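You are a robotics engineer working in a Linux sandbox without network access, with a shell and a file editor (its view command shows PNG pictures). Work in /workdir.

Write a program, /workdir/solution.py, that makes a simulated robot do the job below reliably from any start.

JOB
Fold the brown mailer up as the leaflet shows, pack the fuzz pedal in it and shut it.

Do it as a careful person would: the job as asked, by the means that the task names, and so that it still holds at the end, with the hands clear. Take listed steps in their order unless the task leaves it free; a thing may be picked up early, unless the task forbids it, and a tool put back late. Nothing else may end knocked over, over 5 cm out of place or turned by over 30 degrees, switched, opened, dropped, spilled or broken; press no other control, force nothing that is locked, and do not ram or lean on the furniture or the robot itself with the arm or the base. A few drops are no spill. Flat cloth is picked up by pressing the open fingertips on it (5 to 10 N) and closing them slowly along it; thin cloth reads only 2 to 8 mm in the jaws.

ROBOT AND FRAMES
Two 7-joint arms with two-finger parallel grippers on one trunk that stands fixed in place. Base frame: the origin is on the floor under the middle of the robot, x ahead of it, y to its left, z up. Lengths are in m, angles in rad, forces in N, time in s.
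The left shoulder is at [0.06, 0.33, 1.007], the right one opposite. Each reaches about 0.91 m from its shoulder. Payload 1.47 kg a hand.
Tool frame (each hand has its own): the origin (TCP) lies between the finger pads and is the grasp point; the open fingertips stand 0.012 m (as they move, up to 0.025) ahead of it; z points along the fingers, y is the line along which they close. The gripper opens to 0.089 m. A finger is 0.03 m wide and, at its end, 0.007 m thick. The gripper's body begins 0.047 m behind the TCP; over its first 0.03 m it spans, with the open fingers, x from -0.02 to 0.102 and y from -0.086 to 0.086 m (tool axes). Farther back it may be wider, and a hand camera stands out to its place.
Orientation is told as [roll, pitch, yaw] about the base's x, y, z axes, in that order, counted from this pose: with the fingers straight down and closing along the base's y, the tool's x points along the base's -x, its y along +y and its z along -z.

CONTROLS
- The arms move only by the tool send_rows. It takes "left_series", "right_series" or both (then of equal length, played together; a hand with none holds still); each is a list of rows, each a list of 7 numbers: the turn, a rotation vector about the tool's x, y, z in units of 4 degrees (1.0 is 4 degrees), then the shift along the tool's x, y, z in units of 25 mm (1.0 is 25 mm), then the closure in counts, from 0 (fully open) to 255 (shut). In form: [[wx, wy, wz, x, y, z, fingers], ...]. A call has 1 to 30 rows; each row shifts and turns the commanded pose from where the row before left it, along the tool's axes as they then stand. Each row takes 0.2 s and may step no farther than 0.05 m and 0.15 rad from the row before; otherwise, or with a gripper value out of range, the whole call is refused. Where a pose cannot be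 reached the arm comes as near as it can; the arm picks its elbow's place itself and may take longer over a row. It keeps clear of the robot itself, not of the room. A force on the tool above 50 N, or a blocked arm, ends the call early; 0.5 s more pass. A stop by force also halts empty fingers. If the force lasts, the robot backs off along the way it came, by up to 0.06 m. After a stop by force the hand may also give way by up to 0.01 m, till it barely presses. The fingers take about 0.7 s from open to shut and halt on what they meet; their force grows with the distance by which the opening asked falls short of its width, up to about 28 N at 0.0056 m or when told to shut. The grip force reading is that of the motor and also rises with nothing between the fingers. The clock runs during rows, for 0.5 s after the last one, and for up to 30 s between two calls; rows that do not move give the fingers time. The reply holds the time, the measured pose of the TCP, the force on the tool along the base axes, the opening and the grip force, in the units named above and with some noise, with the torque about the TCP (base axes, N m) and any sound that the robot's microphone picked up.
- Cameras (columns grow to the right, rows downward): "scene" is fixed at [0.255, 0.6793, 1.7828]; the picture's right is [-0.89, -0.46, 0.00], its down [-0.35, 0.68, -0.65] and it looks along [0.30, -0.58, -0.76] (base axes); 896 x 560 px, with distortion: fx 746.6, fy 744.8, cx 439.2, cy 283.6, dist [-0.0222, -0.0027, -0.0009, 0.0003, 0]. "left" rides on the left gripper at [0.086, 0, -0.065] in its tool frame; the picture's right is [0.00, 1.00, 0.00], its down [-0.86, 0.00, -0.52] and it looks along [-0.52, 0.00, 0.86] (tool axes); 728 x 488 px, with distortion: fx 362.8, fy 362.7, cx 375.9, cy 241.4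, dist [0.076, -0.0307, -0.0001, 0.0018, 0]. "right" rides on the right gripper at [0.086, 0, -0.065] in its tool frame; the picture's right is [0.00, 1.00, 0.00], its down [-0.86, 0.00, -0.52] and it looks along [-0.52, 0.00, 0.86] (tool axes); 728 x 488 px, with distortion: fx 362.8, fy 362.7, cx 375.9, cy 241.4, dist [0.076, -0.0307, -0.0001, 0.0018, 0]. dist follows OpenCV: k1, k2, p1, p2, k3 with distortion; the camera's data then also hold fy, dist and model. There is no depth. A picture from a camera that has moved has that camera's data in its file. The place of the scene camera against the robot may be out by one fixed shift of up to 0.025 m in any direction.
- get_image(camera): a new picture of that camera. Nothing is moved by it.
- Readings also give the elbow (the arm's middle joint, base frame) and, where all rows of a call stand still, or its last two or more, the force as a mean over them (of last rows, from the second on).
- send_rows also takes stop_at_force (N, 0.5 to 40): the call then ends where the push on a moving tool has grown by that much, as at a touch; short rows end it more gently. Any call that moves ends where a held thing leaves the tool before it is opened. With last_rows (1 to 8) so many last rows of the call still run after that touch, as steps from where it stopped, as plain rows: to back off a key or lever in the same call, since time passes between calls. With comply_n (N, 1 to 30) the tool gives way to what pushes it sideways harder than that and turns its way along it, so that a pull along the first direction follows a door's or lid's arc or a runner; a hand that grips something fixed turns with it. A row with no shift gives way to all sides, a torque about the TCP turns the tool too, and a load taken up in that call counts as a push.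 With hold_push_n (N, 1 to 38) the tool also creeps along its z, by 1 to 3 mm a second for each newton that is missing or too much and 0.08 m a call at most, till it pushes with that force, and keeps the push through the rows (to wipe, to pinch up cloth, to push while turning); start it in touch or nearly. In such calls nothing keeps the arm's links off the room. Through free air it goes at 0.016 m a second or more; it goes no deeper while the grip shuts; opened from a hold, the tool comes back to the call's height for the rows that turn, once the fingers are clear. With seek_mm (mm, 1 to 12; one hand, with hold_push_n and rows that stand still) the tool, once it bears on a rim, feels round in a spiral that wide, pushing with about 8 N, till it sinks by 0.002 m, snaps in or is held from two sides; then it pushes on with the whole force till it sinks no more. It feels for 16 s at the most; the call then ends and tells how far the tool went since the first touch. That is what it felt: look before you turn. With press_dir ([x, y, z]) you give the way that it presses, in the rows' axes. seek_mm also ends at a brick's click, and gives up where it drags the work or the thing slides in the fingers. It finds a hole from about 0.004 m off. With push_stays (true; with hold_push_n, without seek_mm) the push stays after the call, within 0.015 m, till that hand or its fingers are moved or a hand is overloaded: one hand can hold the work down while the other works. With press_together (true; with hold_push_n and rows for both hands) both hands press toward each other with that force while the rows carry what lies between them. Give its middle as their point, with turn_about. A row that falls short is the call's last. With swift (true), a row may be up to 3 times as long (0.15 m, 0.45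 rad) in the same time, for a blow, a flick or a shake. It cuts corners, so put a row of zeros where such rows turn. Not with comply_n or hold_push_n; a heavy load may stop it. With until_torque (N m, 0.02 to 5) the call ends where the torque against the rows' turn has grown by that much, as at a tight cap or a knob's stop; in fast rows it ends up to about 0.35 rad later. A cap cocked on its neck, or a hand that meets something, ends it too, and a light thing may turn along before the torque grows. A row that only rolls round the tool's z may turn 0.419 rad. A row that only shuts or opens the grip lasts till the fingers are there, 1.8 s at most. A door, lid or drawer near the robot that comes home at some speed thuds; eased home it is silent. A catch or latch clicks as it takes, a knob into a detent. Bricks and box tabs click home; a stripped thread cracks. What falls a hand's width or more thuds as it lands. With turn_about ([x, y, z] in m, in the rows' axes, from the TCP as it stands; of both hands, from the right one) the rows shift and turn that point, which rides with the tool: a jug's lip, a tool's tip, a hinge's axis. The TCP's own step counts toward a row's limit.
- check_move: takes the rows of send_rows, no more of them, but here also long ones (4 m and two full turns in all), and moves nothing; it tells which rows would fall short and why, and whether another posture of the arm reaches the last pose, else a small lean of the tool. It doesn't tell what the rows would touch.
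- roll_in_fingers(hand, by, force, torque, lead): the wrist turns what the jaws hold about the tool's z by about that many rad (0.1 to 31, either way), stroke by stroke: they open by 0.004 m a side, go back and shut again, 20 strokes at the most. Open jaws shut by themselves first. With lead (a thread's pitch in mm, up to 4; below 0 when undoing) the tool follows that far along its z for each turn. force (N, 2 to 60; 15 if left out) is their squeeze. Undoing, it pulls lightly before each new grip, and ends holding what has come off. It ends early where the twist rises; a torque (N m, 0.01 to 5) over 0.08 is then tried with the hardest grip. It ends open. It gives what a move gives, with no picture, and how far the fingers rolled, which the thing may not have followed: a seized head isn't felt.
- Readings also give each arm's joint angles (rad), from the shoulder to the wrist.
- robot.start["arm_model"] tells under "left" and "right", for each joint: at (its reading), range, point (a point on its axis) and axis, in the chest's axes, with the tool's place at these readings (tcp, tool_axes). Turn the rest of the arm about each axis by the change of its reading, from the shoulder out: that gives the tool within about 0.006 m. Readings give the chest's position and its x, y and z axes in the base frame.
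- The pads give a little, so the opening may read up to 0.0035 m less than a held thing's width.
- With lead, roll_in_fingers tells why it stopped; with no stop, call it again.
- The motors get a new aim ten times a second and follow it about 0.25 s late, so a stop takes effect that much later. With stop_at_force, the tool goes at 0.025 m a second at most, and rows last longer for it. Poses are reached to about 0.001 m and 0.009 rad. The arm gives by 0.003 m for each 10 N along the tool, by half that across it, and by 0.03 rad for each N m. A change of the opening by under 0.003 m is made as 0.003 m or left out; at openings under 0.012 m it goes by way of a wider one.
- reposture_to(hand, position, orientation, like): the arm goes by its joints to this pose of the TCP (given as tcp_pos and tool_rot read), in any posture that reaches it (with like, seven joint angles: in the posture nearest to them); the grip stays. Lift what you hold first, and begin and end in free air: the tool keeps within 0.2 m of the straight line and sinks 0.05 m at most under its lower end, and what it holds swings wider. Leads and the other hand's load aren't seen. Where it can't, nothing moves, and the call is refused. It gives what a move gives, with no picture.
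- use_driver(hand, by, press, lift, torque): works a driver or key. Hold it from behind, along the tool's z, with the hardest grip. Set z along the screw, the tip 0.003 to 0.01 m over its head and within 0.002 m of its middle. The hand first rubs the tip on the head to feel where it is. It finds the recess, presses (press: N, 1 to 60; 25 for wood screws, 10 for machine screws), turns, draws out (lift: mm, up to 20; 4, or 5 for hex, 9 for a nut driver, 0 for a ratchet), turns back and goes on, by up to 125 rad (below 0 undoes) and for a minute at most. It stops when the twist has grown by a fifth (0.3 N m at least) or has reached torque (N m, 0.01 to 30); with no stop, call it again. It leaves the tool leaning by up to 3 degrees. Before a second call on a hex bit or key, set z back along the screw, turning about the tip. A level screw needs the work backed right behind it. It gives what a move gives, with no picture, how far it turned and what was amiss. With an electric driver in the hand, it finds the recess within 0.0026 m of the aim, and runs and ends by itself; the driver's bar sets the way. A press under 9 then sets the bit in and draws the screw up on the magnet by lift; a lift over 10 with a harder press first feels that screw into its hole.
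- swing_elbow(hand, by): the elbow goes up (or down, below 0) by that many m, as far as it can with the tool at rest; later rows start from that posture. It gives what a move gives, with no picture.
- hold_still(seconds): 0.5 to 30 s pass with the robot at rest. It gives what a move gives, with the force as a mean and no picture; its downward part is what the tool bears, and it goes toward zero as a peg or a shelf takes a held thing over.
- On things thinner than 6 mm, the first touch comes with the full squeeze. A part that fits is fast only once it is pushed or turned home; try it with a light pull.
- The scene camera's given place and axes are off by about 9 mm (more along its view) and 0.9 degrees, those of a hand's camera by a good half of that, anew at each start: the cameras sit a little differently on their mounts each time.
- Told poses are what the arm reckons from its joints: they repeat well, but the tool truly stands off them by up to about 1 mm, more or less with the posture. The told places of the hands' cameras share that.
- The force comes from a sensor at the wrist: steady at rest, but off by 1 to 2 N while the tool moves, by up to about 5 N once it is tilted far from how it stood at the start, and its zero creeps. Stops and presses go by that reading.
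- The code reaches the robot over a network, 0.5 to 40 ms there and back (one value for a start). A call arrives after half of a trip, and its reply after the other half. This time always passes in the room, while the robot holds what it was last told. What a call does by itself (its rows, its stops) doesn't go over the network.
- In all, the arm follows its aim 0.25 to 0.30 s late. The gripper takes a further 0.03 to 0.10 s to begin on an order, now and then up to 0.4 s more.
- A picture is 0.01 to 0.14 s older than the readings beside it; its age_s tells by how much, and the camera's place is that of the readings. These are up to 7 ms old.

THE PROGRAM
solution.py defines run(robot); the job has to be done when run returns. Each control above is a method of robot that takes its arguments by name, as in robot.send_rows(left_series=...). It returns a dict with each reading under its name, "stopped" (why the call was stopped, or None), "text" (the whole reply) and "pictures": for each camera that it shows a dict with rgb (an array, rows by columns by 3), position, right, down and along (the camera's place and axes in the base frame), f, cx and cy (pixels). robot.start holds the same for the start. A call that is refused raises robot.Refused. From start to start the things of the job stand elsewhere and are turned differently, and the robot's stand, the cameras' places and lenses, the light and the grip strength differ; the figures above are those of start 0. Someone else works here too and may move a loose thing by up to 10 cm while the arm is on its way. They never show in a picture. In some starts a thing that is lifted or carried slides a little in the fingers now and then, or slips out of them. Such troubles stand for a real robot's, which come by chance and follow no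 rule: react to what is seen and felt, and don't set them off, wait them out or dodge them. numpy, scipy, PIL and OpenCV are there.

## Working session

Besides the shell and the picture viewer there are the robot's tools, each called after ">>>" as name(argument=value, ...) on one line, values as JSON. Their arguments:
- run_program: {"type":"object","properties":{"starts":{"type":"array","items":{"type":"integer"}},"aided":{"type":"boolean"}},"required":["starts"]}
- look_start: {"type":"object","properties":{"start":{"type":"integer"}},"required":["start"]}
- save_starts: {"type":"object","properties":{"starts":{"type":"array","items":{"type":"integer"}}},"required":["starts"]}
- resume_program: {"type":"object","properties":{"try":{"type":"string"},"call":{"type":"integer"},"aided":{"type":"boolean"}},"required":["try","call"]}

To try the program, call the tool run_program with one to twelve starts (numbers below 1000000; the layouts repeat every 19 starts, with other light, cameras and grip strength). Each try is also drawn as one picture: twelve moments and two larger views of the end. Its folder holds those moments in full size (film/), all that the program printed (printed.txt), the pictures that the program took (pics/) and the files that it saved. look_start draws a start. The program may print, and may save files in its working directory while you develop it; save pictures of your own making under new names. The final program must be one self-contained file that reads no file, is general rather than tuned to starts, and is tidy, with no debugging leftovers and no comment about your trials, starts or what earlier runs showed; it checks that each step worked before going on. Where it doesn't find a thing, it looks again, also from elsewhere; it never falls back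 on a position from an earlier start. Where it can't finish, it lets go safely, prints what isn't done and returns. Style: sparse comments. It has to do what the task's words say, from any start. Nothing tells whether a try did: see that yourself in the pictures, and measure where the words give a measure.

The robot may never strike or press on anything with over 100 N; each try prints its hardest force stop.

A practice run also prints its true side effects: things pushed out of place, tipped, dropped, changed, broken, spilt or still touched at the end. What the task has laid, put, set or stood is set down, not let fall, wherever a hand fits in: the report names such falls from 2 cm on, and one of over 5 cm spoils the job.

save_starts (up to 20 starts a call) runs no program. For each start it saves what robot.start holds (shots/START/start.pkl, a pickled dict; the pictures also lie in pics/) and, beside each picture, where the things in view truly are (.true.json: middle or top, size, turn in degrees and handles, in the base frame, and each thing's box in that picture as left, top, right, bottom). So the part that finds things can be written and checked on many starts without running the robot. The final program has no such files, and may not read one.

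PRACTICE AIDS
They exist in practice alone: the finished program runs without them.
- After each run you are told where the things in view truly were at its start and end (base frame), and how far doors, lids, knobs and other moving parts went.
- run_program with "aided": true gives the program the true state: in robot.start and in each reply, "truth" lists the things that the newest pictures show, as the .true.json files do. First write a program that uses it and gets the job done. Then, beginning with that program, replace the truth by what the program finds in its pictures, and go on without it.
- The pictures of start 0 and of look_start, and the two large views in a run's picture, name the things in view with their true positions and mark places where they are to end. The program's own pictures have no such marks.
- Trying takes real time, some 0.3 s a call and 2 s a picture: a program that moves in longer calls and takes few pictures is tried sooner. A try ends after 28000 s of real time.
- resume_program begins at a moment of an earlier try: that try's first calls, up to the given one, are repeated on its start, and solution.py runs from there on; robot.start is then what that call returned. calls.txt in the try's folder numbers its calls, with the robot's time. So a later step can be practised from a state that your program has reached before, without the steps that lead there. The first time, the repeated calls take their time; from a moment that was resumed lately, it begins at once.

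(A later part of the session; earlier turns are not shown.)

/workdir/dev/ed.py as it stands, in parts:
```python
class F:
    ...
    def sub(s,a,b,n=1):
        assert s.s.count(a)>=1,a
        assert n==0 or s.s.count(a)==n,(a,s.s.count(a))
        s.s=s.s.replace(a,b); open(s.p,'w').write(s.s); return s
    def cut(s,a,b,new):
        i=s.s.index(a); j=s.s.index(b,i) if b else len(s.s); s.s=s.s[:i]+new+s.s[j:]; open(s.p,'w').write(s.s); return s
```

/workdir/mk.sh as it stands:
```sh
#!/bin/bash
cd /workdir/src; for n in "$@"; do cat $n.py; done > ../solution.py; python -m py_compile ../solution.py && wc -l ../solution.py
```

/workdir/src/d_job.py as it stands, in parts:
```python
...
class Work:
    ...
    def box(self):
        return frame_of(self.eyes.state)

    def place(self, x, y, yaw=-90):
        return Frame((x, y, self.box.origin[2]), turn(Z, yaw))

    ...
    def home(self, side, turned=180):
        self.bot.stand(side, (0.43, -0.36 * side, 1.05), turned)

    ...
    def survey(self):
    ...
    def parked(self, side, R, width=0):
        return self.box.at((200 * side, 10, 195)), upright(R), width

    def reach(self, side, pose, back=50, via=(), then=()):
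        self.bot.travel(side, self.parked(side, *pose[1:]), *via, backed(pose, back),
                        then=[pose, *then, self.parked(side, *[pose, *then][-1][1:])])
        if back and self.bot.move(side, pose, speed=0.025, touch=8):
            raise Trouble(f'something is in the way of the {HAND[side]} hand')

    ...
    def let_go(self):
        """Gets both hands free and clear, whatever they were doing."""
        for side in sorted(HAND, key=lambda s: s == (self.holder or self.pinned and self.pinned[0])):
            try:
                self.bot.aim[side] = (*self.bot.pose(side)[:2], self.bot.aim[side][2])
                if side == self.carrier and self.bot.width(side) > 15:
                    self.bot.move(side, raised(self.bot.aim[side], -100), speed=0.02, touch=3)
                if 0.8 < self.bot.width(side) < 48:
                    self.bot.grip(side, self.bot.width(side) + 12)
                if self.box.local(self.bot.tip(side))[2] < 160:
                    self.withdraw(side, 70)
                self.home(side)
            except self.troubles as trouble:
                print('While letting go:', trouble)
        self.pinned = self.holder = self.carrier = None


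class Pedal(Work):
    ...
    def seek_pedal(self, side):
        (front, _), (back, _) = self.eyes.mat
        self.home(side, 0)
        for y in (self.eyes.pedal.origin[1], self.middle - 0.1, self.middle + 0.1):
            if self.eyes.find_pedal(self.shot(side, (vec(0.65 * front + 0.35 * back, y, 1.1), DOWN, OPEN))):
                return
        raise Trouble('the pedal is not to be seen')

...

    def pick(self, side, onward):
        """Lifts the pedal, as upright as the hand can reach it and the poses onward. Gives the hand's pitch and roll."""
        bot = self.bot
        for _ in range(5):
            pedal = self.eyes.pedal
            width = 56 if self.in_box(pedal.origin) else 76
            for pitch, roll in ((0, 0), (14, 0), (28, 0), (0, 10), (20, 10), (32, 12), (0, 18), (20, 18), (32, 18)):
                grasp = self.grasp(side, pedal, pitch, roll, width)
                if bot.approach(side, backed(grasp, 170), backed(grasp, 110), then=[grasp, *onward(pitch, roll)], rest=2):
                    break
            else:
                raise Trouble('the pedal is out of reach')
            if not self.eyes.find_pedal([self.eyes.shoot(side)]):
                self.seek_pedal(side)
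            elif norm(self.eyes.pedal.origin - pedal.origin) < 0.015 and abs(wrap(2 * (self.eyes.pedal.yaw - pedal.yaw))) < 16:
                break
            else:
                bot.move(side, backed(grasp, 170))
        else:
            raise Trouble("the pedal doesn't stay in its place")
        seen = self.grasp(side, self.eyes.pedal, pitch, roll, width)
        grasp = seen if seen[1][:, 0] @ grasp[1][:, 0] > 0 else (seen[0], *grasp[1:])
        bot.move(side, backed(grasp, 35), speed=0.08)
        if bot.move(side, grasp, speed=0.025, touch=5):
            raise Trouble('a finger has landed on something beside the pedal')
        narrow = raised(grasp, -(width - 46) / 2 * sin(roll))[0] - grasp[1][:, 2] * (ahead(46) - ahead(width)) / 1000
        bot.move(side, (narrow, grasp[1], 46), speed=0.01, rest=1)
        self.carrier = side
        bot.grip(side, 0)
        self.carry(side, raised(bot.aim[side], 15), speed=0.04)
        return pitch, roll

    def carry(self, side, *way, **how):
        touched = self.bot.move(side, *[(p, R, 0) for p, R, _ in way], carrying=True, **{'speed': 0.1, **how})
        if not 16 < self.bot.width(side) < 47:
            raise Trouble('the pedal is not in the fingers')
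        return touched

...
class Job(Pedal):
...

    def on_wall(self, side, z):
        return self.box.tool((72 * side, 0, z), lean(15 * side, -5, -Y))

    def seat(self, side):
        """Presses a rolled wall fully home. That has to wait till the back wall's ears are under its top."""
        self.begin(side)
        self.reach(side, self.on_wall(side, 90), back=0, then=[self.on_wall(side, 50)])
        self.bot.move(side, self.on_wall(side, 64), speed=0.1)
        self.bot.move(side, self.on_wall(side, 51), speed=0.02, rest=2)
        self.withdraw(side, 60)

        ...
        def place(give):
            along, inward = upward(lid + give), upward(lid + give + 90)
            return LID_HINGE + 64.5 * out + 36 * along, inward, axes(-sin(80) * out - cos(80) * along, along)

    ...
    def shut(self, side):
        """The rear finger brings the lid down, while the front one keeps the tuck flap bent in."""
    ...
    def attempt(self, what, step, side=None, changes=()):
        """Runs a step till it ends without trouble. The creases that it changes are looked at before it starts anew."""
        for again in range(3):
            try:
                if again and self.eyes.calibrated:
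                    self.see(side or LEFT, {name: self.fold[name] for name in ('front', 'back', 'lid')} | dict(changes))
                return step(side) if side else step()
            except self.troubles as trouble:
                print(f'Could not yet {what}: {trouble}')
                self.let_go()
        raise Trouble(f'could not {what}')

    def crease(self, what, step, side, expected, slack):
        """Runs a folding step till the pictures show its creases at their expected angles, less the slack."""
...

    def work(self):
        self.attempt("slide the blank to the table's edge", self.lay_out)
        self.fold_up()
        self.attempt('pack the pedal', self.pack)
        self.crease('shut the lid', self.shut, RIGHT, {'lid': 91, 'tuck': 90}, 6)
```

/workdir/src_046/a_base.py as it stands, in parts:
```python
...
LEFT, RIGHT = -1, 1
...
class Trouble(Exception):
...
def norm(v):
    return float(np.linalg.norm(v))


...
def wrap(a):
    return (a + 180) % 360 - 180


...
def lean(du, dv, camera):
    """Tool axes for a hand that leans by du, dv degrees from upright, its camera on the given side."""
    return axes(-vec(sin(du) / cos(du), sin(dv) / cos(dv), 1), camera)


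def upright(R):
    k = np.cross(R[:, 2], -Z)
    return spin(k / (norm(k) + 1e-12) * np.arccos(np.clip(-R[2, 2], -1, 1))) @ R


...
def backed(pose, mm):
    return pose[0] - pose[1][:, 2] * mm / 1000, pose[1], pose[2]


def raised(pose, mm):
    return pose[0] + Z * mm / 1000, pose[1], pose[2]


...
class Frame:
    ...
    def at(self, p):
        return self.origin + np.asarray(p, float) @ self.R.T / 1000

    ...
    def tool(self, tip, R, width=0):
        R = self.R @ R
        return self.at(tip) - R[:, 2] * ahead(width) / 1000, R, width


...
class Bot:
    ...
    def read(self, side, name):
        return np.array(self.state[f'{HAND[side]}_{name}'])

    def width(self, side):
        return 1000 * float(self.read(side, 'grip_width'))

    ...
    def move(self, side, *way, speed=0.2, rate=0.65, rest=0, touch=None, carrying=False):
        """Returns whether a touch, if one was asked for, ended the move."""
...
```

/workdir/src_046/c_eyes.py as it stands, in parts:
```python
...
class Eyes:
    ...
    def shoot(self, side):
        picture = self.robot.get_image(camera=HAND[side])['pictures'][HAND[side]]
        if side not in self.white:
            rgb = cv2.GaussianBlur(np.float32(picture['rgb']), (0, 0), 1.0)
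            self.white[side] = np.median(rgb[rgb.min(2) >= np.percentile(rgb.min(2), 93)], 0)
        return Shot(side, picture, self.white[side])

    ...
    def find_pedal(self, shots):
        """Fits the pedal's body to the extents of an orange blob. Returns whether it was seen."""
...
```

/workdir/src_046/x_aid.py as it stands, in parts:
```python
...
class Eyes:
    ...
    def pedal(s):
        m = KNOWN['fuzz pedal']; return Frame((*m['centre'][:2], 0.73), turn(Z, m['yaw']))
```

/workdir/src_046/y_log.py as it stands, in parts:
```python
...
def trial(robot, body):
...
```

View /workdir/start0/pics/000_scene.png

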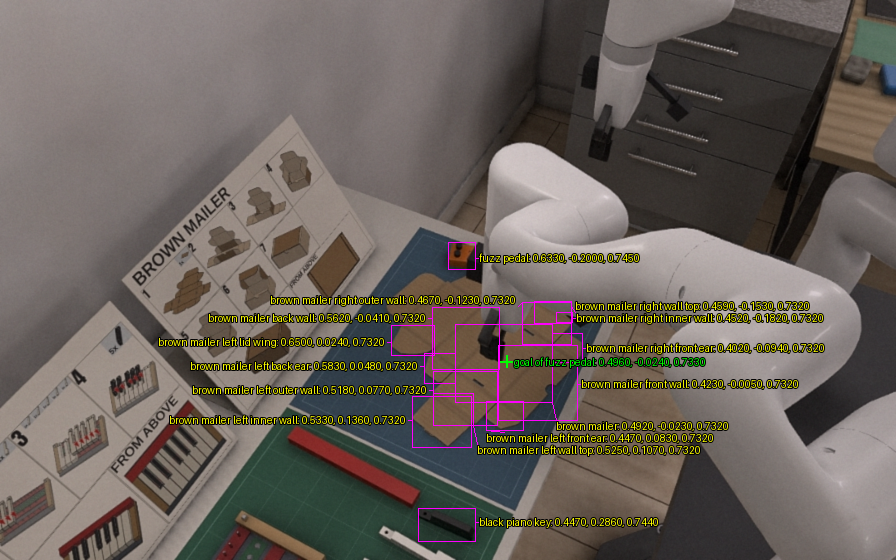

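```bash
cd /workdir; cat dev/ed.py; python - <<'E'
exec(open('dev/ed.py').read())
f=F('d_job')
f.sub("if not 16 < self.bot.width(side) < 47:","if not 16 < self.bot.width(side) < 51:")
f.sub("if 0.8 < self.bot.width(side) < 48:","if 0.8 < self.bot.width(side) < 51:")
f.sub("return self.box.at((200 * side, 10, 195)), upright(R), width","return self.place(*self.box.origin[:2]).at((200 * side, 10, 195)), upright(R), width")
f.sub("""            if not self.eyes.find_pedal([self.eyes.shoot(side)]):
                self.seek_pedal(side)
            elif norm(self.eyes.pedal.origin - pedal.origin) < 0.015 and abs(wrap(2 * (self.eyes.pedal.yaw - pedal.yaw))) < 16:
                break
            else:
                bot.move(side, backed(grasp, 170))
        else:
            raise Trouble("the pedal doesn't stay in its place")
        seen = self.grasp(side, self.eyes.pedal, pitch, roll, width)
        grasp = seen if seen[1][:, 0] @ grasp[1][:, 0] > 0 else (seen[0], *grasp[1:])
        bot.move(side, backed(grasp, 35), speed=0.08)
""","""            if self.unmoved(side):
                seen = self.grasp(side, self.eyes.pedal, pitch, roll, width)
                grasp = seen if seen[1][:, 0] @ grasp[1][:, 0] > 0 else (seen[0], *grasp[1:])
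                bot.move(side, backed(grasp, 40), speed=0.08, rest=2)
                if width < 76 or self.unmoved(side):
                    break
            bot.move(side, backed(grasp, 170), rest=2)
            if not self.eyes.find_pedal([self.eyes.shoot(side)]):
                self.seek_pedal(side)
        else:
            raise Trouble("the pedal doesn't stay in its place")
""")
f.sub("""    def pick(self, side, onward):""","""    def unmoved(self, side):
        before = self.eyes.pedal
        return (self.eyes.find_pedal([self.eyes.shoot(side)]) and norm(self.eyes.pedal.origin - before.origin) < 0.012
                and abs(wrap(2 * (self.eyes.pedal.yaw - before.yaw))) < 16)

    def pick(self, side, onward):""")
E
cat > src/z1.py <<'E'
def body(j):
    j.survey()
    side = RIGHT if j.eyes.pedal.origin[1] < j.middle + 0.05 else LEFT
    j.home(-side); j.home(side)
    print(j.pick(side, lambda *a: []))
    j.let_go()
def run(robot): trial(robot, body)
E
./mk.sh a_base b_see c_eyes d_job y_log z1
```

```text
class F:
    def __init__(s,n): s.p=f'/workdir/src/{n}.py'; s.s=open(s.p).read()
    def sub(s,a,b,n=1):
        assert s.s.count(a)>=1,a
        assert n==0 or s.s.count(a)==n,(a,s.s.count(a))
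        s.s=s.s.replace(a,b); open(s.p,'w').write(s.s); return s
    def cut(s,a,b,new):
        i=s.s.index(a); j=s.s.index(b,i) if b else len(s.s); s.s=s.s[:i]+new+s.s[j:]; open(s.p,'w').write(s.s); return s
1469 ../solution.py
```

>>> run_program(starts=[4,5,6,8,9,12,15,17], aided=true)

```text
start 4: the program ran to its end; ended at 40 s after 25 calls; force stops 0; side effects: none; picture: runs/047_start4/film.png
truly, at the start (base frame, m): brown mailer middle [0.563, 0.05, 0.732], turned -114.0 degrees; fuzz pedal middle [0.676, -0.148, 0.745], turned 35.0 degrees; brown mailer inside top [0.567, 0.049, 0.733], turned -114.0 degrees; brown mailer right inner wall middle [0.498, -0.1, 0.732], turned to 0.0 degrees (shut 90.0, open 0.0); brown mailer right wall top middle [0.51, -0.073, 0.732], turned to -0.0 degrees (shut 90.0, open 0.0); black piano key middle [0.497, 0.336, 0.744], turned -88.0 degrees; brown mailer left front ear middle [0.536, 0.162, 0.732], turned to -0.0 degrees (shut 90.0, open 0.0); brown mailer right outer wall middle [0.522, -0.045, 0.732], turned to -0.0 degrees (shut 90.0, open 0.0); brown mailer right front ear middle [0.463, -0.005, 0.732], turned to -0.0 degrees (shut 90.0, open 0.0); brown mailer front wall middle [0.498, 0.079, 0.732], turned to -0.0 degrees (shut 90.0, open 0.0); brown mailer right back ear middle [0.591, -0.061, 0.732], turned to -0.0 degrees (shut 90.0, open 0.0); g piano key middle [0.509, 0.388, 0.738], turned -93.0 degrees; brown mailer left outer wall middle [0.605, 0.145, 0.732], turned to -0.0 degrees (shut 90.0, open 0.0); brown mailer left wall top middle [0.617, 0.174, 0.732], turned to -0.0 degrees (shut 90.0, open 0.0); brown mailer left inner wall middle [0.629, 0.201, 0.732],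 turned to 0.0 degrees (shut 90.0, open 0.0); e piano key middle [0.509, 0.44, 0.738], turned -87.0 degrees
truly, at the end (base frame, m): brown mailer middle [0.565, 0.047, 0.732], turned -113.0 degrees; fuzz pedal middle [0.675, -0.146, 0.745], turned 35.0 degrees; brown mailer inside top [0.569, 0.046, 0.733], turned -113.0 degrees; black piano key middle [0.497, 0.336, 0.744], turned -88.0 degrees; g piano key middle [0.509, 0.388, 0.738], turned -93.0 degrees; e piano key middle [0.509, 0.44, 0.738], turned -87.0 degrees; b piano key middle [0.509, 0.492, 0.738], turned -93.0 degrees; low c piano key middle [0.509, 0.544, 0.738], turned -87.0 degrees; key rail middle [0.665, 0.32, 0.739], turned -2.0 degrees; brown mailer left front ear middle [0.537, 0.159, 0.732], turned to 0.0 degrees (shut 90.0, open 0.0); f piano key middle [0.509, 0.596, 0.738], turned -92.0 degrees; brown mailer left inner wall middle [0.63, 0.198, 0.732], turned to -0.0 degrees (shut 90.0, open 0.0); brown mailer right inner wall middle [0.5, -0.103, 0.732], turned to -0.0 degrees (shut 90.0, open 0.0); brown mailer left wall top middle [0.619, 0.171, 0.732], turned to -0.0 degrees (shut 90.0, open 0.0); brown mailer left outer wall middle [0.606, 0.142, 0.732], turned to -0.0 degrees (shut 90.0, open 0.0); high c piano key middle [0.509, 0.648, 0.738], turned -87.0 degrees
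truly, parts that move: brown mailer right inner wall turns from 90 (shut) to 0 (open) degrees: 0 at the start, 0 to 0 on the way, -0 at the end; brown mailer right wall top turns from 90 (shut) to 0 (open) degrees: -0 at the start, -0 to -0 on the way, -0 at the end; brown mailer left front ear turns from 90 (shut) to 0 (open) degrees: -0 at the start, -0 to -0 on the way, 0 at the end; brown mailer right outer wall turns from 90 (shut) to 0 (open) degrees: -0 at the start, -0 to -0 on the way, 0 at the end; brown mailer right front ear turns from 90 (shut) to 0 (open) degrees: -0 at the start, -0 to -0 on the way, 0 at the end; brown mailer front wall turns from 90 (shut) to 0 (open) degrees: -0 at the start, -0 to -0 on the way, -0 at the end; brown mailer right back ear turns from 90 (shut) to 0 (open) degrees: -0 at the start, -0 to -0 on the way, -0 at the end; brown mailer left outer wall turns from 90 (shut) to 0 (open) degrees: -0 at the start, -0 to -0 on the way, -0 at the end
[17] (0, 0)
[24] END ok 39.5

start 5: the program ran to its end; ended at 43 s after 26 calls; force stops 0; side effects: none; picture: runs/047_start5/film.png
truly, at the start (base frame, m): brown mailer middle [0.481, -0.064, 0.732], turned -78.0 degrees; fuzz pedal middle [0.608, -0.153, 0.748], turned 12.0 degrees; brown mailer inside top [0.485, -0.063, 0.733], turned -78.0 degrees; brown mailer left back ear middle [0.531, 0.04, 0.732], turned to 0.0 degrees (shut 90.0, open 0.0); brown mailer left lid wing middle [0.602, 0.047, 0.732], turned to 0.0 degrees (shut 90.0, open 0.0); brown mailer left wall top middle [0.453, 0.067, 0.732], turned to 0.0 degrees (shut 90.0, open 0.0); brown mailer left inner wall middle [0.447, 0.097, 0.732], turned to 0.0 degrees (shut 90.0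, open 0.0); brown mailer left outer wall middle [0.46, 0.037, 0.732], turned to 0.0 degrees (shut 90.0, open 0.0); brown mailer back wall middle [0.551, -0.049, 0.732], turned to -0.0 degrees (shut 90.0, open 0.0); brown mailer lid middle [0.62, -0.035, 0.732], turned to 0.0 degrees (shut 90.0, open 0.0); brown mailer tuck flap middle [0.684, -0.021, 0.732], turned to -0.0 degrees (shut 90.0, open 0.0); brown mailer left front ear middle [0.394, 0.011, 0.732], turned to -0.0 degrees (shut 90.0, open 0.0); key rail middle [0.615, 0.32, 0.739], turned -2.0 degrees; brown mailer front wall middle [0.412, -0.079, 0.732], turned to -0.0 degrees (shut 90.0, open 0.0); brown mailer right lid wing middle [0.637, -0.117, 0.732], turned to -0.0 degrees (shut 90.0, open 0.0); brown mailer right back ear middle [0.569, -0.139, 0.732], turned to -0.1 degrees (shut 90.0, open 0.0)
truly, at the end (base frame, m): brown mailer middle [0.481, -0.064, 0.732], turned -78.0 degrees; fuzz pedal middle [0.608, -0.153, 0.748], turned 12.0 degrees; brown mailer inside top [0.485, -0.063, 0.733], turned -78.0 degrees; black piano key middle [0.447, 0.336, 0.744], turned -88.0 degrees; g piano key middle [0.459, 0.388, 0.738], turned -93.0 degrees; e piano key middle [0.459, 0.44, 0.738], turned -87.0 degrees; b piano key middle [0.459, 0.492, 0.738], turned -93.0 degrees; brown mailer right inner wall middle [0.515, -0.225, 0.732], turned to -0.0 degrees (shut 90.0, open 0.0); key rail middle [0.615, 0.32, 0.739], turned -2.0 degrees; low c piano key middle [0.459, 0.544, 0.738], turned -87.0 degrees; brown mailer right wall top middle [0.509, -0.195, 0.732], turned to -0.0 degrees (shut 90.0, open 0.0); brown mailer right front ear middle [0.432, -0.168, 0.732], turned to -0.0 degrees (shut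 90.0, open 0.0); brown mailer right outer wall middle [0.503, -0.165, 0.732], turned to -0.0 degrees (shut 90.0, open 0.0); f piano key middle [0.459, 0.596, 0.738], turned -92.0 degrees; brown mailer right back ear middle [0.569, -0.139, 0.732], turned to -0.1 degrees (shut 90.0, open 0.0); brown mailer left inner wall middle [0.447, 0.097, 0.732], turned to -0.0 degrees (shut 90.0, open 0.0)
truly, parts that move: brown mailer left back ear turns from 90 (shut) to 0 (open) degrees: 0 at the start, 0 to 0 on the way, 0 at the end; brown mailer left lid wing turns from 90 (shut) to 0 (open) degrees: 0 at the start, 0 to 0 on the way, 0 at the end; brown mailer left wall top turns from 90 (shut) to 0 (open) degrees: 0 at the start, 0 to 0 on the way, 0 at the end; brown mailer left inner wall turns from 90 (shut) to 0 (open) degrees: 0 at the start, 0 to 0 on the way, -0 at the end; brown mailer left outer wall turns from 90 (shut) to 0 (open) degrees: 0 at the start, 0 to 0 on the way, 0 at the end; brown mailer back wall turns from 90 (shut) to 0 (open) degrees: -0 at the start, -0 to -0 on the way, -0 at the end; brown mailer lid turns from 90 (shut) to 0 (open) degrees: 0 at the start, 0 to 0 on the way, 0 at the end; brown mailer tuck flap turns from 90 (shut) to 0 (open) degrees: -0 at the start, -0 to -0 on the way, 0 at the end
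[18] (0, 0)
[25] END ok 43.2

start 6: the program ran to its end; ended at 37 s after 24 calls; force stops 0; side effects: none; picture: runs/047_start6/film.png
truly, at the start (base frame, m): brown mailer middle [0.534, 0.036, 0.732], turned -63.0 degrees; fuzz pedal middle [0.727, -0.124, 0.745], turned 114.0 degrees; brown mailer inside top [0.538, 0.038, 0.733], turned -63.0 degrees; brown mailer left inner wall middle [0.461, 0.183, 0.732], turned to 0.0 degrees (shut 90.0, open 0.0); brown mailer left wall top middle [0.474, 0.156, 0.732], turned to -0.0 degrees (shut 90.0, open 0.0); brown mailer left outer wall middle [0.488, 0.129, 0.732], turned to -0.0 degrees (shut 90.0, open 0.0); black piano key middle [0.447, 0.336, 0.744], turned -88.0 degrees; brown mailer left front ear middle [0.431, 0.086, 0.732], turned to -0.0 degrees (shut 90.0, open 0.0); brown mailer left back ear middle [0.556, 0.149, 0.732], turned to 0.0 degrees (shut 90.0, open 0.0); g piano key middle [0.459, 0.388, 0.738], turned -93.0 degrees; brown mailer front wall middle [0.471, 0.004, 0.732], turned to -0.0 degrees (shut 90.0, open 0.0); brown mailer right front ear middle [0.513, -0.077, 0.732], turned to -0.0 degrees (shut 90.0, open 0.0); brown mailer left lid wing middle [0.623, 0.174, 0.732], turned to -0.0 degrees (shut 90.0, open 0.0); key rail middle [0.615, 0.32, 0.739], turned -2.0 degrees; brown mailer back wall middle [0.598, 0.068, 0.732], turned to -0.1 degrees (shut 90.0, open 0.0); e piano key middle [0.459, 0.44, 0.738], turned -87.0 degrees
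truly, at the end (base frame, m): brown mailer middle [0.534, 0.036, 0.732], turned -63.0 degrees; fuzz pedal middle [0.728, -0.124, 0.745], turned 114.0 degrees; brown mailer inside top [0.538, 0.038, 0.733], turned -63.0 degrees; black piano key middle [0.447, 0.336, 0.744], turned -88.0 degrees; g piano key middle [0.459, 0.388, 0.738], turned -93.0 degrees; e piano key middle [0.459, 0.44, 0.738], turned -87.0 degrees; b piano key middle [0.459, 0.492, 0.738], turned -93.0 degrees; key rail middle [0.615, 0.32, 0.739], turned -2.0 degrees; low c piano key middle [0.459, 0.544, 0.738], turned -87.0 degrees; brown mailer left inner wall middle [0.461, 0.183, 0.732], turned to 0.0 degrees (shut 90.0, open 0.0); brown mailer left wall top middle [0.474, 0.156, 0.732], turned to -0.0 degrees (shut 90.0, open 0.0); f piano key middle [0.459, 0.596, 0.738], turned -92.0 degrees; brown mailer left outer wall middle [0.488, 0.129, 0.732], turned to -0.0 degrees (shut 90.0, open 0.0); brown mailer left back ear middle [0.556, 0.149, 0.732], turned to 0.0 degrees (shut 90.0, open 0.0); brown mailer left lid wing middle [0.623, 0.174, 0.732], turned to -0.0 degrees (shut 90.0, open 0.0); brown mailer left front ear middle [0.431, 0.086, 0.732], turned to -0.0 degrees (shut 90.0, open 0.0)
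truly, parts that move: brown mailer left inner wall turns from 90 (shut) to 0 (open) degrees: 0 at the start, 0 to 0 on the way, 0 at the end; brown mailer left wall top turns from 90 (shut) to 0 (open) degrees: -0 at the start, -0 to -0 on the way, -0 at the end; brown mailer left outer wall turns from 90 (shut) to 0 (open) degrees: -0 at the start, -0 to -0 on the way, -0 at the end; brown mailer left front ear turns from 90 (shut) to 0 (open) degrees: -0 at the start, -0 to -0 on the way, -0 at the end; brown mailer left back ear turns from 90 (shut) to 0 (open) degrees: 0 at the start, 0 to 0 on the way, 0 at the end; brown mailer front wall turns from 90 (shut) to 0 (open) degrees: -0 at the start, -0 to -0 on the way, -0 at the end; brown mailer right front ear turns from 90 (shut) to 0 (open) degrees: -0 at the start, -0 to -0 on the way, -0 at the end; brown mailer left lid wing turns from 90 (shut) to 0 (open) degrees: -0 at the start, -0 to -0 on the way, -0 at the end
[16] (0, 0)
[23] END ok 37.4

start 8: the program ran to its end; ended at 24 s after 15 calls; force stops 0; side effects: none; picture: runs/047_start8/film.png
truly, at the start (base frame, m): brown mailer middle [0.532, 0.079, 0.732], turned -10.0 degrees; fuzz pedal middle [0.771, 0.002, 0.745], turned -41.0 degrees; brown mailer inside top [0.532, 0.083, 0.733], turned -10.0 degrees; brown mailer tuck flap middle [0.567, 0.284, 0.732], turned to 0.0 degrees (shut 90.0, open 0.0); brown mailer lid middle [0.556, 0.219, 0.732], turned to -0.0 degrees (shut 90.0, open 0.0); brown mailer left lid wing middle [0.473, 0.232, 0.732], turned to -0.0 degrees (shut 90.0, open 0.0); brown mailer right lid wing middle [0.639, 0.204, 0.732], turned to -0.0 degrees (shut 90.0, open 0.0); black piano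 key middle [0.497, 0.486, 0.744], turned -88.0 degrees; brown mailer back wall middle [0.544, 0.15, 0.732], turned to -0.1 degrees (shut 90.0, open 0.0); brown mailer left back ear middle [0.454, 0.163, 0.732], turned to 0.0 degrees (shut 90.0, open 0.0); key rail middle [0.665, 0.47, 0.739], turned -2.0 degrees; brown mailer left front ear middle [0.43, 0.026, 0.732], turned to -0.0 degrees (shut 90.0, open 0.0); brown mailer front wall middle [0.52, 0.009, 0.732], turned to -0.0 degrees (shut 90.0, open 0.0); brown mailer right back ear middle [0.633, 0.132, 0.732], turned to -0.0 degrees (shut 90.0, open 0.0); g piano key middle [0.509, 0.538, 0.738], turned -93.0 degrees; brown mailer right front ear middle [0.61, -0.005, 0.732], turned to -0.0 degrees (shut 90.0, open 0.0)
truly, at the end (base frame, m): brown mailer middle [0.532, 0.079, 0.732], turned -10.0 degrees; fuzz pedal middle [0.771, 0.002, 0.745], turned -41.0 degrees; brown mailer inside top [0.532, 0.083, 0.733], turned -10.0 degrees; brown mailer right inner wall middle [0.694, 0.051, 0.732], turned to 0.0 degrees (shut 90.0, open 0.0); brown mailer right wall top middle [0.664, 0.056, 0.732], turned to -0.0 degrees (shut 90.0, open 0.0); brown mailer right outer wall middle [0.634, 0.062, 0.732], turned to -0.0 degrees (shut 90.0, open 0.0); brown mailer right front ear middle [0.61, -0.005, 0.732], turned to -0.0 degrees (shut 90.0, open 0.0); brown mailer right back ear middle [0.633, 0.132, 0.732], turned to -0.0 degrees (shut 90.0, open 0.0); brown mailer right lid wing middle [0.639, 0.204, 0.732], turned to -0.0 degrees (shut 90.0, open 0.0); brown mailer front wall middle [0.52, 0.009, 0.732], turned to -0.0 degrees (shut 90.0, open 0.0); brown mailer back wall middle [0.544, 0.15, 0.732],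 turned to -0.1 degrees (shut 90.0, open 0.0); mailer leaflet middle [0.966, 0.199, 0.863], turned -94.0 degrees; brown mailer lid middle [0.556, 0.219, 0.732], turned to -0.0 degrees (shut 90.0, open 0.0); brown mailer left front ear middle [0.43, 0.026, 0.732], turned to -0.0 degrees (shut 90.0, open 0.0); black piano key middle [0.497, 0.486, 0.744], turned -88.0 degrees; brown mailer tuck flap middle [0.567, 0.284, 0.732], turned to 0.0 degrees (shut 90.0, open 0.0)
truly, parts that move: brown mailer tuck flap turns from 90 (shut) to 0 (open) degrees: 0 at the start, 0 to 0 on the way, 0 at the end; brown mailer lid turns from 90 (shut) to 0 (open) degrees: -0 at the start, -0 to -0 on the way, -0 at the end; brown mailer left lid wing turns from 90 (shut) to 0 (open) degrees: -0 at the start, -0 to -0 on the way, -0 at the end; brown mailer right lid wing turns from 90 (shut) to 0 (open) degrees: -0 at the start, -0 to -0 on the way, -0 at the end; brown mailer back wall turns from 90 (shut) to 0 (open) degrees: -0.1 at the start, -0.1 to -0.1 on the way, -0.1 at the end; brown mailer left back ear turns from 90 (shut) to 0 (open) degrees: 0 at the start, 0 to 0 on the way, 0 at the end; brown mailer left front ear turns from 90 (shut) to 0 (open) degrees: -0 at the start, -0 to -0 on the way, -0 at the end; brown mailer front wall turns from 90 (shut) to 0 (open) degrees: -0 at the start, -0 to -0 on the way, -0 at the end
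[14] TROUBLE a finger has landed on something beside the pedal

start 9: the program ran to its end; ended at 40 s after 25 calls; force stops 0; side effects: none; picture: runs/047_start9/film.png
truly, at the start (base frame, m): brown mailer middle [0.574, 0.036, 0.732], turned -61.0 degrees; fuzz pedal middle [0.769, -0.068, 0.745], turned -4.0 degrees; brown mailer inside top [0.577, 0.038, 0.733], turned -61.0 degrees; brown mailer left inner wall middle [0.494, 0.18, 0.732], turned to 0.0 degrees (shut 90.0, open 0.0); brown mailer left wall top middle [0.509, 0.154, 0.732], turned to -0.0 degrees (shut 90.0, open 0.0); brown mailer right front ear middle [0.556, -0.077, 0.732], turned to -0.0 degrees (shut 90.0, open 0.0); brown mailer left outer wall middle [0.524, 0.127, 0.732], turned to -0.0 degrees (shut 90.0, open 0.0); brown mailer left front ear middle [0.468, 0.083, 0.732], turned to -0.0 degrees (shut 90.0, open 0.0); brown mailer left back ear middle [0.591, 0.15, 0.732], turned to 0.0 degrees (shut 90.0, open 0.0); brown mailer front wall middle [0.511, 0.002, 0.732], turned to -0.0 degrees (shut 90.0, open 0.0); black piano key middle [0.497, 0.436, 0.744], turned -88.0 degrees; brown mailer right wall top middle [0.638, -0.081, 0.732], turned to -0.0 degrees (shut 90.0, open 0.0); brown mailer right outer wall middle [0.624, -0.054, 0.732], turned to -0.1 degrees (shut 90.0, open 0.0); brown mailer right inner wall middle [0.653, -0.107, 0.732], turned to 0.0 degrees (shut 90.0, open 0.0); brown mailer left lid wing middle [0.656, 0.178, 0.732], turned to -0.0 degrees (shut 90.0, open 0.0); brown mailer back wall middle [0.636, 0.071, 0.732], turned to -0.1 degrees (shut 90.0, open 0.0)
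truly, at the end (base frame, m): brown mailer middle [0.574, 0.036, 0.732], turned -61.0 degrees; fuzz pedal middle [0.769, -0.067, 0.745], turned -4.0 degrees; brown mailer inside top [0.577, 0.038, 0.733], turned -61.0 degrees; black piano key middle [0.497, 0.436, 0.744], turned -88.0 degrees; g piano key middle [0.509, 0.488, 0.738], turned -93.0 degrees; e piano key middle [0.509, 0.54, 0.738], turned -87.0 degrees; brown mailer left inner wall middle [0.494, 0.18, 0.732], turned to 0.0 degrees (shut 90.0, open 0.0); brown mailer left wall top middle [0.509, 0.154, 0.732], turned to -0.0 degrees (shut 90.0, open 0.0); b piano key middle [0.509, 0.592, 0.738], turned -93.0 degrees; key rail middle [0.665, 0.42, 0.739], turned -2.0 degrees; brown mailer left outer wall middle [0.524, 0.127, 0.732], turned to -0.0 degrees (shut 90.0, open 0.0); brown mailer left back ear middle [0.591, 0.15, 0.732], turned to 0.0 degrees (shut 90.0, open 0.0); brown mailer left front ear middle [0.468, 0.083, 0.732], turned to -0.0 degrees (shut 90.0, open 0.0); low c piano key middle [0.509, 0.644, 0.738], turned -87.0 degrees; brown mailer left lid wing middle [0.656, 0.178, 0.732], turned to -0.0 degrees (shut 90.0, open 0.0); brown mailer right front ear middle [0.556, -0.077, 0.732], turned to -0.0 degrees (shut 90.0, open 0.0)
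truly, parts that move: brown mailer left inner wall turns from 90 (shut) to 0 (open) degrees: 0 at the start, 0 to 0 on the way, 0 at the end; brown mailer left wall top turns from 90 (shut) to 0 (open) degrees: -0 at the start, -0 to -0 on the way, -0 at the end; brown mailer right front ear turns from 90 (shut) to 0 (open) degrees: -0 at the start, -0 to -0 on the way, -0 at the end; brown mailer left outer wall turns from 90 (shut) to 0 (open) degrees: -0 at the start, -0 to -0 on the way, -0 at the end; brown mailer left front ear turns from 90 (shut) to 0 (open) degrees: -0 at the start, -0 to -0 on the way, -0 at the end; brown mailer left back ear turns from 90 (shut) to 0 (open) degrees: 0 at the start, 0 to 0 on the way, 0 at the end; brown mailer front wall turns from 90 (shut) to 0 (open) degrees: -0 at the start, -0 to -0 on the way, -0 at the end; brown mailer right wall top turns from 90 (shut) to 0 (open) degrees: -0 at the start, -0 to -0 on the way, -0 at the end
[17] (14, 0)
[24] END ok 40.2

start 12: the program ran to its end; ended at 42 s after 25 calls; force stops 0; side effects: none; picture: runs/047_start12/film.png
truly, at the start (base frame, m): brown mailer middle [0.567, 0.166, 0.732], turned 149.0 degrees; fuzz pedal middle [0.773, -0.009, 0.745], turned -16.0 degrees; brown mailer inside top [0.565, 0.163, 0.733], turned 149.0 degrees; brown mailer tuck flap middle [0.46, -0.012, 0.732], turned to 0.0 degrees (shut 90.0, open 0.0); brown mailer left lid wing middle [0.566, 0.002, 0.732], turned to -0.0 degrees (shut 90.0, open 0.0); brown mailer lid middle [0.494, 0.045, 0.732], turned to -0.0 degrees (shut 90.0, open 0.0); brown mailer right inner wall middle [0.426, 0.251, 0.732], turned to 0.0 degrees (shut 90.0, open 0.0); brown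 mailer right lid wing middle [0.422, 0.088, 0.732], turned to -0.0 degrees (shut 90.0, open 0.0); brown mailer left back ear middle [0.609, 0.059, 0.732], turned to 0.0 degrees (shut 90.0, open 0.0); brown mailer right wall top middle [0.452, 0.235, 0.732], turned to -0.0 degrees (shut 90.0, open 0.0); brown mailer back wall middle [0.53, 0.105, 0.732], turned to -0.1 degrees (shut 90.0, open 0.0); brown mailer right outer wall middle [0.478, 0.219, 0.732], turned to -0.0 degrees (shut 90.0, open 0.0); brown mailer right back ear middle [0.453, 0.153, 0.732], turned to -0.0 degrees (shut 90.0, open 0.0); brown mailer right front ear middle [0.525, 0.273, 0.732], turned to -0.0 degrees (shut 90.0, open 0.0); black piano key middle [0.447, 0.486, 0.744], turned -88.0 degrees; brown mailer left outer wall middle [0.656, 0.113, 0.732], turned to -0.0 degrees (shut 90.0, open 0.0)
truly, at the end (base frame, m): brown mailer middle [0.567, 0.166, 0.732], turned 149.0 degrees; fuzz pedal middle [0.775, -0.006, 0.745], turned -16.0 degrees; brown mailer inside top [0.565, 0.163, 0.733], turned 149.0 degrees; black piano key middle [0.447, 0.486, 0.744], turned -88.0 degrees; brown mailer right inner wall middle [0.426, 0.251, 0.732], turned to 0.0 degrees (shut 90.0, open 0.0); brown mailer right wall top middle [0.452, 0.235, 0.732], turned to -0.0 degrees (shut 90.0, open 0.0); brown mailer right front ear middle [0.525, 0.273, 0.732], turned to -0.0 degrees (shut 90.0, open 0.0); brown mailer right outer wall middle [0.478, 0.219, 0.732], turned to -0.0 degrees (shut 90.0, open 0.0); g piano key middle [0.459, 0.538, 0.738], turned -93.0 degrees; key rail middle [0.615, 0.47, 0.739], turned -2.0 degrees; brown mailer right back ear middle [0.453, 0.153, 0.732], turned to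 -0.0 degrees (shut 90.0, open 0.0); e piano key middle [0.459, 0.59, 0.738], turned -87.0 degrees; brown mailer front wall middle [0.603, 0.227, 0.732], turned to -0.0 degrees (shut 90.0, open 0.0); brown mailer right lid wing middle [0.422, 0.088, 0.732], turned to -0.0 degrees (shut 90.0, open 0.0); b piano key middle [0.459, 0.642, 0.738], turned -93.0 degrees; brown mailer back wall middle [0.53, 0.105, 0.732], turned to -0.1 degrees (shut 90.0, open 0.0)
truly, parts that move: brown mailer tuck flap turns from 90 (shut) to 0 (open) degrees: 0 at the start, 0 to 0 on the way, 0 at the end; brown mailer left lid wing turns from 90 (shut) to 0 (open) degrees: -0 at the start, -0 to -0 on the way, -0 at the end; brown mailer lid turns from 90 (shut) to 0 (open) degrees: -0 at the start, -0 to -0 on the way, -0 at the end; brown mailer right inner wall turns from 90 (shut) to 0 (open) degrees: 0 at the start, 0 to 0 on the way, 0 at the end; brown mailer right lid wing turns from 90 (shut) to 0 (open) degrees: -0 at the start, -0 to -0 on the way, -0 at the end; brown mailer left back ear turns from 90 (shut) to 0 (open) degrees: 0 at the start, 0 to 0 on the way, 0 at the end; brown mailer right wall top turns from 90 (shut) to 0 (open) degrees: -0 at the start, -0 to -0 on the way, -0 at the end; brown mailer back wall turns from 90 (shut) to 0 (open) degrees: -0.1 at the start, -0.1 to -0.1 on the way, -0.1 at the end
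[17] (28, 0)
[24] END ok 41.5

start 15: the program ran to its end; ended at 45 s after 27 calls; force stops 0; side effects: none; picture: runs/047_start15/film.png
truly, at the start (base frame, m): brown mailer middle [0.522, -0.043, 0.732], turned 32.0 degrees; fuzz pedal middle [0.79, -0.04, 0.745], turned 100.0 degrees; brown mailer inside top [0.52, -0.04, 0.733], turned 32.0 degrees; brown mailer right lid wing middle [0.519, 0.121, 0.732], turned to -0.0 degrees (shut 90.0, open 0.0); brown mailer right back ear middle [0.563, 0.064, 0.732], turned to -0.0 degrees (shut 90.0, open 0.0); brown mailer left front ear middle [0.481, -0.151, 0.732], turned to -0.0 degrees (shut 90.0, open 0.0); brown mailer tuck flap middle [0.413, 0.133, 0.732], turned to 0.0 degrees (shut 90.0, open 0.0); brown mailer lid middle [0.448, 0.077, 0.732], turned to -0.0 degrees (shut 90.0, open 0.0); brown mailer front wall middle [0.559, -0.104, 0.732], turned to -0.0 degrees (shut 90.0, open 0.0); brown mailer back wall middle [0.484, 0.018, 0.732], turned to -0.1 degrees (shut 90.0, open 0.0); black piano key middle [0.497, 0.386, 0.744], turned -88.0 degrees; brown mailer right wall top middle [0.636, 0.027, 0.732], turned to -0.0 degrees (shut 90.0, open 0.0); brown mailer right inner wall middle [0.662, 0.043, 0.732], turned to 0.0 degrees (shut 90.0, open 0.0); brown mailer right outer wall middle [0.61, 0.011, 0.732], turned to -0.0 degrees (shut 90.0, open 0.0); key rail middle [0.665, 0.37, 0.739], turned -2.0 degrees; brown mailer left outer wall middle [0.434, -0.098, 0.732], turned to -0.1 degrees (shut 90.0, open 0.0)
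truly, at the end (base frame, m): brown mailer middle [0.522, -0.043, 0.732], turned 32.0 degrees; fuzz pedal middle [0.788, -0.04, 0.745], turned 99.0 degrees; brown mailer inside top [0.52, -0.04, 0.733], turned 32.0 degrees; black piano key middle [0.497, 0.386, 0.744], turned -88.0 degrees; g piano key middle [0.509, 0.438, 0.738], turned -93.0 degrees; e piano key middle [0.509, 0.49, 0.738], turned -87.0 degrees; b piano key middle [0.509, 0.542, 0.738], turned -93.0 degrees; brown mailer left front ear middle [0.481, -0.151, 0.732], turned to -0.0 degrees (shut 90.0, open 0.0); key rail middle [0.665, 0.37, 0.739], turned -2.0 degrees; brown mailer tuck flap middle [0.413, 0.133, 0.732], turned to 0.0 degrees (shut 90.0, open 0.0); brown mailer left inner wall middle [0.382, -0.13, 0.732], turned to 0.0 degrees (shut 90.0, open 0.0); low c piano key middle [0.509, 0.594, 0.738], turned -87.0 degrees; brown mailer left wall top middle [0.407, -0.114, 0.732], turned to -0.0 degrees (shut 90.0, open 0.0); brown mailer right lid wing middle [0.519, 0.121, 0.732], turned to -0.0 degrees (shut 90.0, open 0.0); brown mailer left outer wall middle [0.434, -0.098, 0.732], turned to -0.1 degrees (shut 90.0, open 0.0); brown mailer lid middle [0.448, 0.077, 0.732], turned to -0.0 degrees (shut 90.0, open 0.0)
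truly, parts that move: brown mailer right lid wing turns from 90 (shut) to 0 (open) degrees: -0 at the start, -0 to -0 on the way, -0 at the end; brown mailer right back ear turns from 90 (shut) to 0 (open) degrees: -0 at the start, -0 to -0 on the way, -0 at the end; brown mailer left front ear turns from 90 (shut) to 0 (open) degrees: -0 at the start, -0 to -0 on the way, -0 at the end; brown mailer tuck flap turns from 90 (shut) to 0 (open) degrees: 0 at the start, 0 to 0 on the way, 0 at the end; brown mailer lid turns from 90 (shut) to 0 (open) degrees: -0 at the start, -0 to -0 on the way, -0 at the end; brown mailer front wall turns from 90 (shut) to 0 (open) degrees: -0 at the start, -0 to -0 on the way, -0 at the end; brown mailer back wall turns from 90 (shut) to 0 (open) degrees: -0.1 at the start, -0.1 to -0.1 on the way, -0.1 at the end; brown mailer right wall top turns from 90 (shut) to 0 (open) degrees: -0 at the start, -0 to -0 on the way, -0 at the end
[19] (32, 12)
[26] END ok 44.8

start 17: the program ran to its end; ended at 42 s after 25 calls; force stops 0; side effects: none; picture: runs/047_start17/film.png
truly, at the start (base frame, m): brown mailer middle [0.537, -0.11, 0.732], turned -98.0 degrees; fuzz pedal middle [0.686, -0.204, 0.748], turned -141.0 degrees; brown mailer inside top [0.541, -0.111, 0.733], turned -98.0 degrees; brown mailer left inner wall middle [0.559, 0.053, 0.732], turned to -0.0 degrees (shut 90.0, open 0.0); brown mailer left front ear middle [0.48, -0.01, 0.732], turned to -0.0 degrees (shut 90.0, open 0.0); brown mailer right inner wall middle [0.515, -0.273, 0.732], turned to -0.0 degrees (shut 90.0, open 0.0); brown mailer left wall top middle [0.555, 0.023, 0.732], turned to -0.0 degrees (shut 90.0, open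 0.0); brown mailer right wall top middle [0.519, -0.243, 0.732], turned to -0.0 degrees (shut 90.0, open 0.0); brown mailer right front ear middle [0.455, -0.191, 0.732], turned to -0.0 degrees (shut 90.0, open 0.0); black piano key middle [0.447, 0.286, 0.744], turned -88.0 degrees; brown mailer left outer wall middle [0.551, -0.008, 0.732], turned to -0.0 degrees (shut 90.0, open 0.0); brown mailer right outer wall middle [0.523, -0.213, 0.732], turned to 0.0 degrees (shut 90.0, open 0.0); brown mailer front wall middle [0.466, -0.101, 0.732], turned to -0.0 degrees (shut 90.0, open 0.0); brown mailer right back ear middle [0.594, -0.21, 0.732], turned to 0.0 degrees (shut 90.0, open 0.0); g piano key middle [0.459, 0.338, 0.738], turned -93.0 degrees; key rail middle [0.615, 0.27, 0.739], turned -2.0 degrees
truly, at the end (base frame, m): brown mailer middle [0.537, -0.11, 0.732], turned -98.0 degrees; fuzz pedal middle [0.684, -0.201, 0.748], turned -141.0 degrees; brown mailer inside top [0.541, -0.111, 0.733], turned -98.0 degrees; g piano key middle [0.459, 0.338, 0.738], turned -93.0 degrees; e piano key middle [0.459, 0.39, 0.738], turned -87.0 degrees; black piano key middle [0.447, 0.286, 0.744], turned -88.0 degrees; b piano key middle [0.459, 0.442, 0.738], turned -93.0 degrees; low c piano key middle [0.459, 0.494, 0.738], turned -87.0 degrees; brown mailer right inner wall middle [0.515, -0.273, 0.732], turned to -0.0 degrees (shut 90.0, open 0.0); brown mailer right wall top middle [0.519, -0.243, 0.732], turned to -0.0 degrees (shut 90.0, open 0.0); brown mailer right front ear middle [0.455, -0.191, 0.732], turned to 0.0 degrees (shut 90.0, open 0.0); brown mailer right outer wall middle [0.523, -0.213, 0.732], turned to 0.0 degrees (shut 90.0, open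 0.0); f piano key middle [0.459, 0.546, 0.738], turned -92.0 degrees; key rail middle [0.615, 0.27, 0.739], turned -2.0 degrees; brown mailer right back ear middle [0.594, -0.21, 0.732], turned to 0.0 degrees (shut 90.0, open 0.0); high c piano key middle [0.459, 0.598, 0.738], turned -87.0 degrees
truly, parts that move: brown mailer left inner wall turns from 90 (shut) to 0 (open) degrees: -0 at the start, -0 to -0 on the way, -0 at the end; brown mailer left front ear turns from 90 (shut) to 0 (open) degrees: -0 at the start, -0 to -0 on the way, -0 at the end; brown mailer right inner wall turns from 90 (shut) to 0 (open) degrees: -0 at the start, -0 to -0 on the way, -0 at the end; brown mailer left wall top turns from 90 (shut) to 0 (open) degrees: -0 at the start, -0 to -0 on the way, -0 at the end; brown mailer right wall top turns from 90 (shut) to 0 (open) degrees: -0 at the start, -0 to -0 on the way, -0 at the end; brown mailer right front ear turns from 90 (shut) to 0 (open) degrees: -0 at the start, -0 to -0 on the way, 0 at the end; brown mailer left outer wall turns from 90 (shut) to 0 (open) degrees: -0 at the start, -0 to -0 on the way, -0 at the end; brown mailer right outer wall turns from 90 (shut) to 0 (open) degrees: 0 at the start, 0 to 0 on the way, 0 at the end
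[17] (0, 0)
[24] END ok 42.4
```

```bash
cd /workdir; for s in 4 5 6 8 9 12 15 17; do echo "$s: $(grep pick runs/047_start$s/log.txt | cut -c1-300)"; done; ls runs/047_start8/pics; python - <<'E'
import json,numpy as np
q=json.load(open('runs/047_start8/q.json'))
for r in q[-6:]: print(r[:5],r[6:])
E
```

```text
4: 9-17 t28 pick: (p-0,1/-0) (p1,2/-0) [15]@565,47,732/-113 [17]P674,-146,760/35/0 !!(0, 0) | F r2
5: 10-18 t30 pick: (p-5,0/0) (p-5,2/-3) [17]P608,-152,748/12/4 [18]P608,-152,764/12/4 !!(0, 0) | F r1
6: 9-16 t27 pick: (p0,-0/0) (p0,0/1) [16]P728,-124,761/114/0 !!(0, 0) | F r2
8: 9-14 t24 pick: (p-2,4/0) (p-2,1/2) [14]<touch> !!TROUBLE a finger has landed on something beside the pedal | F r2
9: 9-17 t28 pick: (p2,1/-0) (p3,1/1) [17]P770,-67,760/-4/0 !!(14, 0) | F r2
12: 9-17 t30 pick: (p1,4/0) (p1,4/0) [17]P774,-6,760/-16/0 !!(28, 0) | F r2
15: 11-19 t32 pick: (p-4,-2/-1) (p-3,-3/-1) [19]P787,-41,760/99/0 !!(32, 12) | F r1
17: 9-17 t30 pick: (p-1,2/-1) (p-2,1/-1) [17]P684,-202,763/-141/0 !!(0, 0) | F r2
000_left.json
000_left.png
000_right.json
000_right.png
000_scene.json
000_scene.png
006_left.json
006_left.png
007_right.json
007_right.png
015_right.json
015_right.png
017_right.json
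017_right.png
[7, 'home', 'left', [0.4296, 0.3601, 1.0501], [-0.002, 0.0, -3.141]] [[0.3, 0.0, -0.1], 0.0888, 0.0]
[8, 'home', 'right', [0.4298, -0.3604, 1.0496], [0.002, 0.002, -3.142]] [[0.3, 0.6, 0.4], 0.0888, 0.2]
[9, 'pick', 'right', [0.5537, -0.0655, 1.0268], [0.0, 0.0, 2.394]] [[-0.1, 0.0, 0.1], 0.0888, 0.0]
[10, 'pick', 'right', [0.7287, 0.0102, 0.8595], [-0.189, 0.339, 2.37]] [[-0.7, -0.6, 0.3], 0.0749, 0.0]
[12, 'pick', 'right', [0.7482, 0.0118, 0.7949], [-0.189, 0.339, 2.37]] [[-0.7, -0.6, 0.3], 0.0749, 0.1]
[14, 'pick', 'right', [0.7618, 0.0075, 0.7587], [-0.187, 0.339, 2.37]] [[-0.4, -1.0, 1.1], 0.0749, 0.3]
```

```bash
cd /workdir; python - <<'E'
exec(open('dev/ed.py').read())
f=F('d_job')
f.sub("""        if bot.move(side, grasp, speed=0.025, touch=5):
            raise Trouble('a finger has landed on something beside the pedal')
""","""        if bot.move(side, grasp, speed=0.025, touch=5):
            if bot.aim[side][0][2] > grasp[0][2] + 0.006:
                raise Trouble('a finger has landed on something beside the pedal')
            grasp = raised(bot.aim[side], 2)
""")
f.sub("""    def on_wall(self, side, z):
        return self.box.tool((72 * side, 0, z), lean(15 * side, -5, -Y))
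""","""    def on_wall(self, side, z, u=72, slant=15):
        return self.box.tool((u * side, 0, z), lean(slant * side, -5, -Y))
""")
f.sub("""        self.reach(side, self.on_wall(side, 90), back=0, then=[self.on_wall(side, 50)])
        self.bot.move(side, self.on_wall(side, 64), speed=0.1)
        self.bot.move(side, self.on_wall(side, 51), speed=0.02, rest=2)
""","""        high, near, home = (self.on_wall(side, z, 69, 6) for z in (90, 64, 50))
        self.reach(side, high, back=0, then=[home])
        self.bot.move(side, near, speed=0.1)
        self.bot.move(side, home, speed=0.02, rest=2)
""")
f.sub("for again in range(3):","for again in range(4):")
f.cut("    def work(self):","", """    def stages(self):
        return {
            'lay out the blank': lambda: self.attempt("slide the blank to the table's edge", self.lay_out),
            'fold up the mailer': self.fold_up,
            'pack the pedal': lambda: self.attempt('put the pedal in the box', self.pack),
            'shut the mailer': lambda: self.crease('shut the lid', self.shut, RIGHT, {'lid': 91, 'tuck': 90}, 6)}
""")
E
cat > src/e_run.py <<'E'


def run(robot):
    job = Job(robot)
    left = job.stages()
    try:
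        for name, stage in list(left.items()):
            stage()
            del left[name]
    except Exception as trouble:
        print('Stopped:', trouble)
    job.let_go()
    print('Not done: ' + ', '.join(left) if left else 'The mailer is folded up, packed and shut.')
E
cat > src/z5.py <<'E'
def body(j):
    for stage in j.stages().values(): stage()
    j.let_go()
def run(robot): trial(robot, body)
E
grep -n "work" dev/kall.sh dev/k*.py dev/t4.py | head; cat dev/kall.sh
```

```text
dev/kall.sh:1:cd /workdir; python dev/km.py 0 1 2 3 4 5 6 7 8 9 > /tmp/k1.txt 2>&1 &  python dev/km.py 10 11 12 13 14 15 16 17 18 > /tmp/k2.txt 2>&1; wait; cat /tmp/k1.txt /tmp/k2.txt | uniq
dev/k1.py:2:G={}; exec(open('/workdir/src/a_base.py').read(),G); globals().update(G)
dev/k1.py:3:st=pickle.load(open('/workdir/shots/0/start.pkl','rb')); arm={h:Arm(st['arm_model'][h],np.array(st['chest position'])) for h in ('left','right')}
dev/k1.py:9:    L=json.load(open(f'/workdir/runs/040_start{s}/q.json')); last={}; k=0
dev/k2.py:3:G={}; exec(open('/workdir/src/a_base.py').read(),G); globals().update(G)
dev/k2.py:4:st=pickle.load(open('/workdir/shots/0/start.pkl','rb')); a=Arm(st['arm_model']['right'],np.array(st['chest position']))
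dev/k3.py:3:G={}; exec(''.join(open(f'/workdir/src/{n}.py').read() for n in ('a_base','b_see','c_eyes','d_job')),G); globals().update(G)
dev/k3.py:4:st=pickle.load(open('/workdir/shots/0/start.pkl','rb'))
dev/km.py:3:G={}; exec(''.join(open(f'/workdir/src/{n}.py').read() for n in ('a_base','b_see','c_eyes','d_job')),G); globals().update(G)
dev/km.py:4:LAY=pickle.load(open('/workdir/dev/layouts.pkl','rb'))
cd /workdir; python dev/km.py 0 1 2 3 4 5 6 7 8 9 > /tmp/k1.txt 2>&1 &  python dev/km.py 10 11 12 13 14 15 16 17 18 > /tmp/k2.txt 2>&1; wait; cat /tmp/k1.txt /tmp/k2.txt | uniq
```

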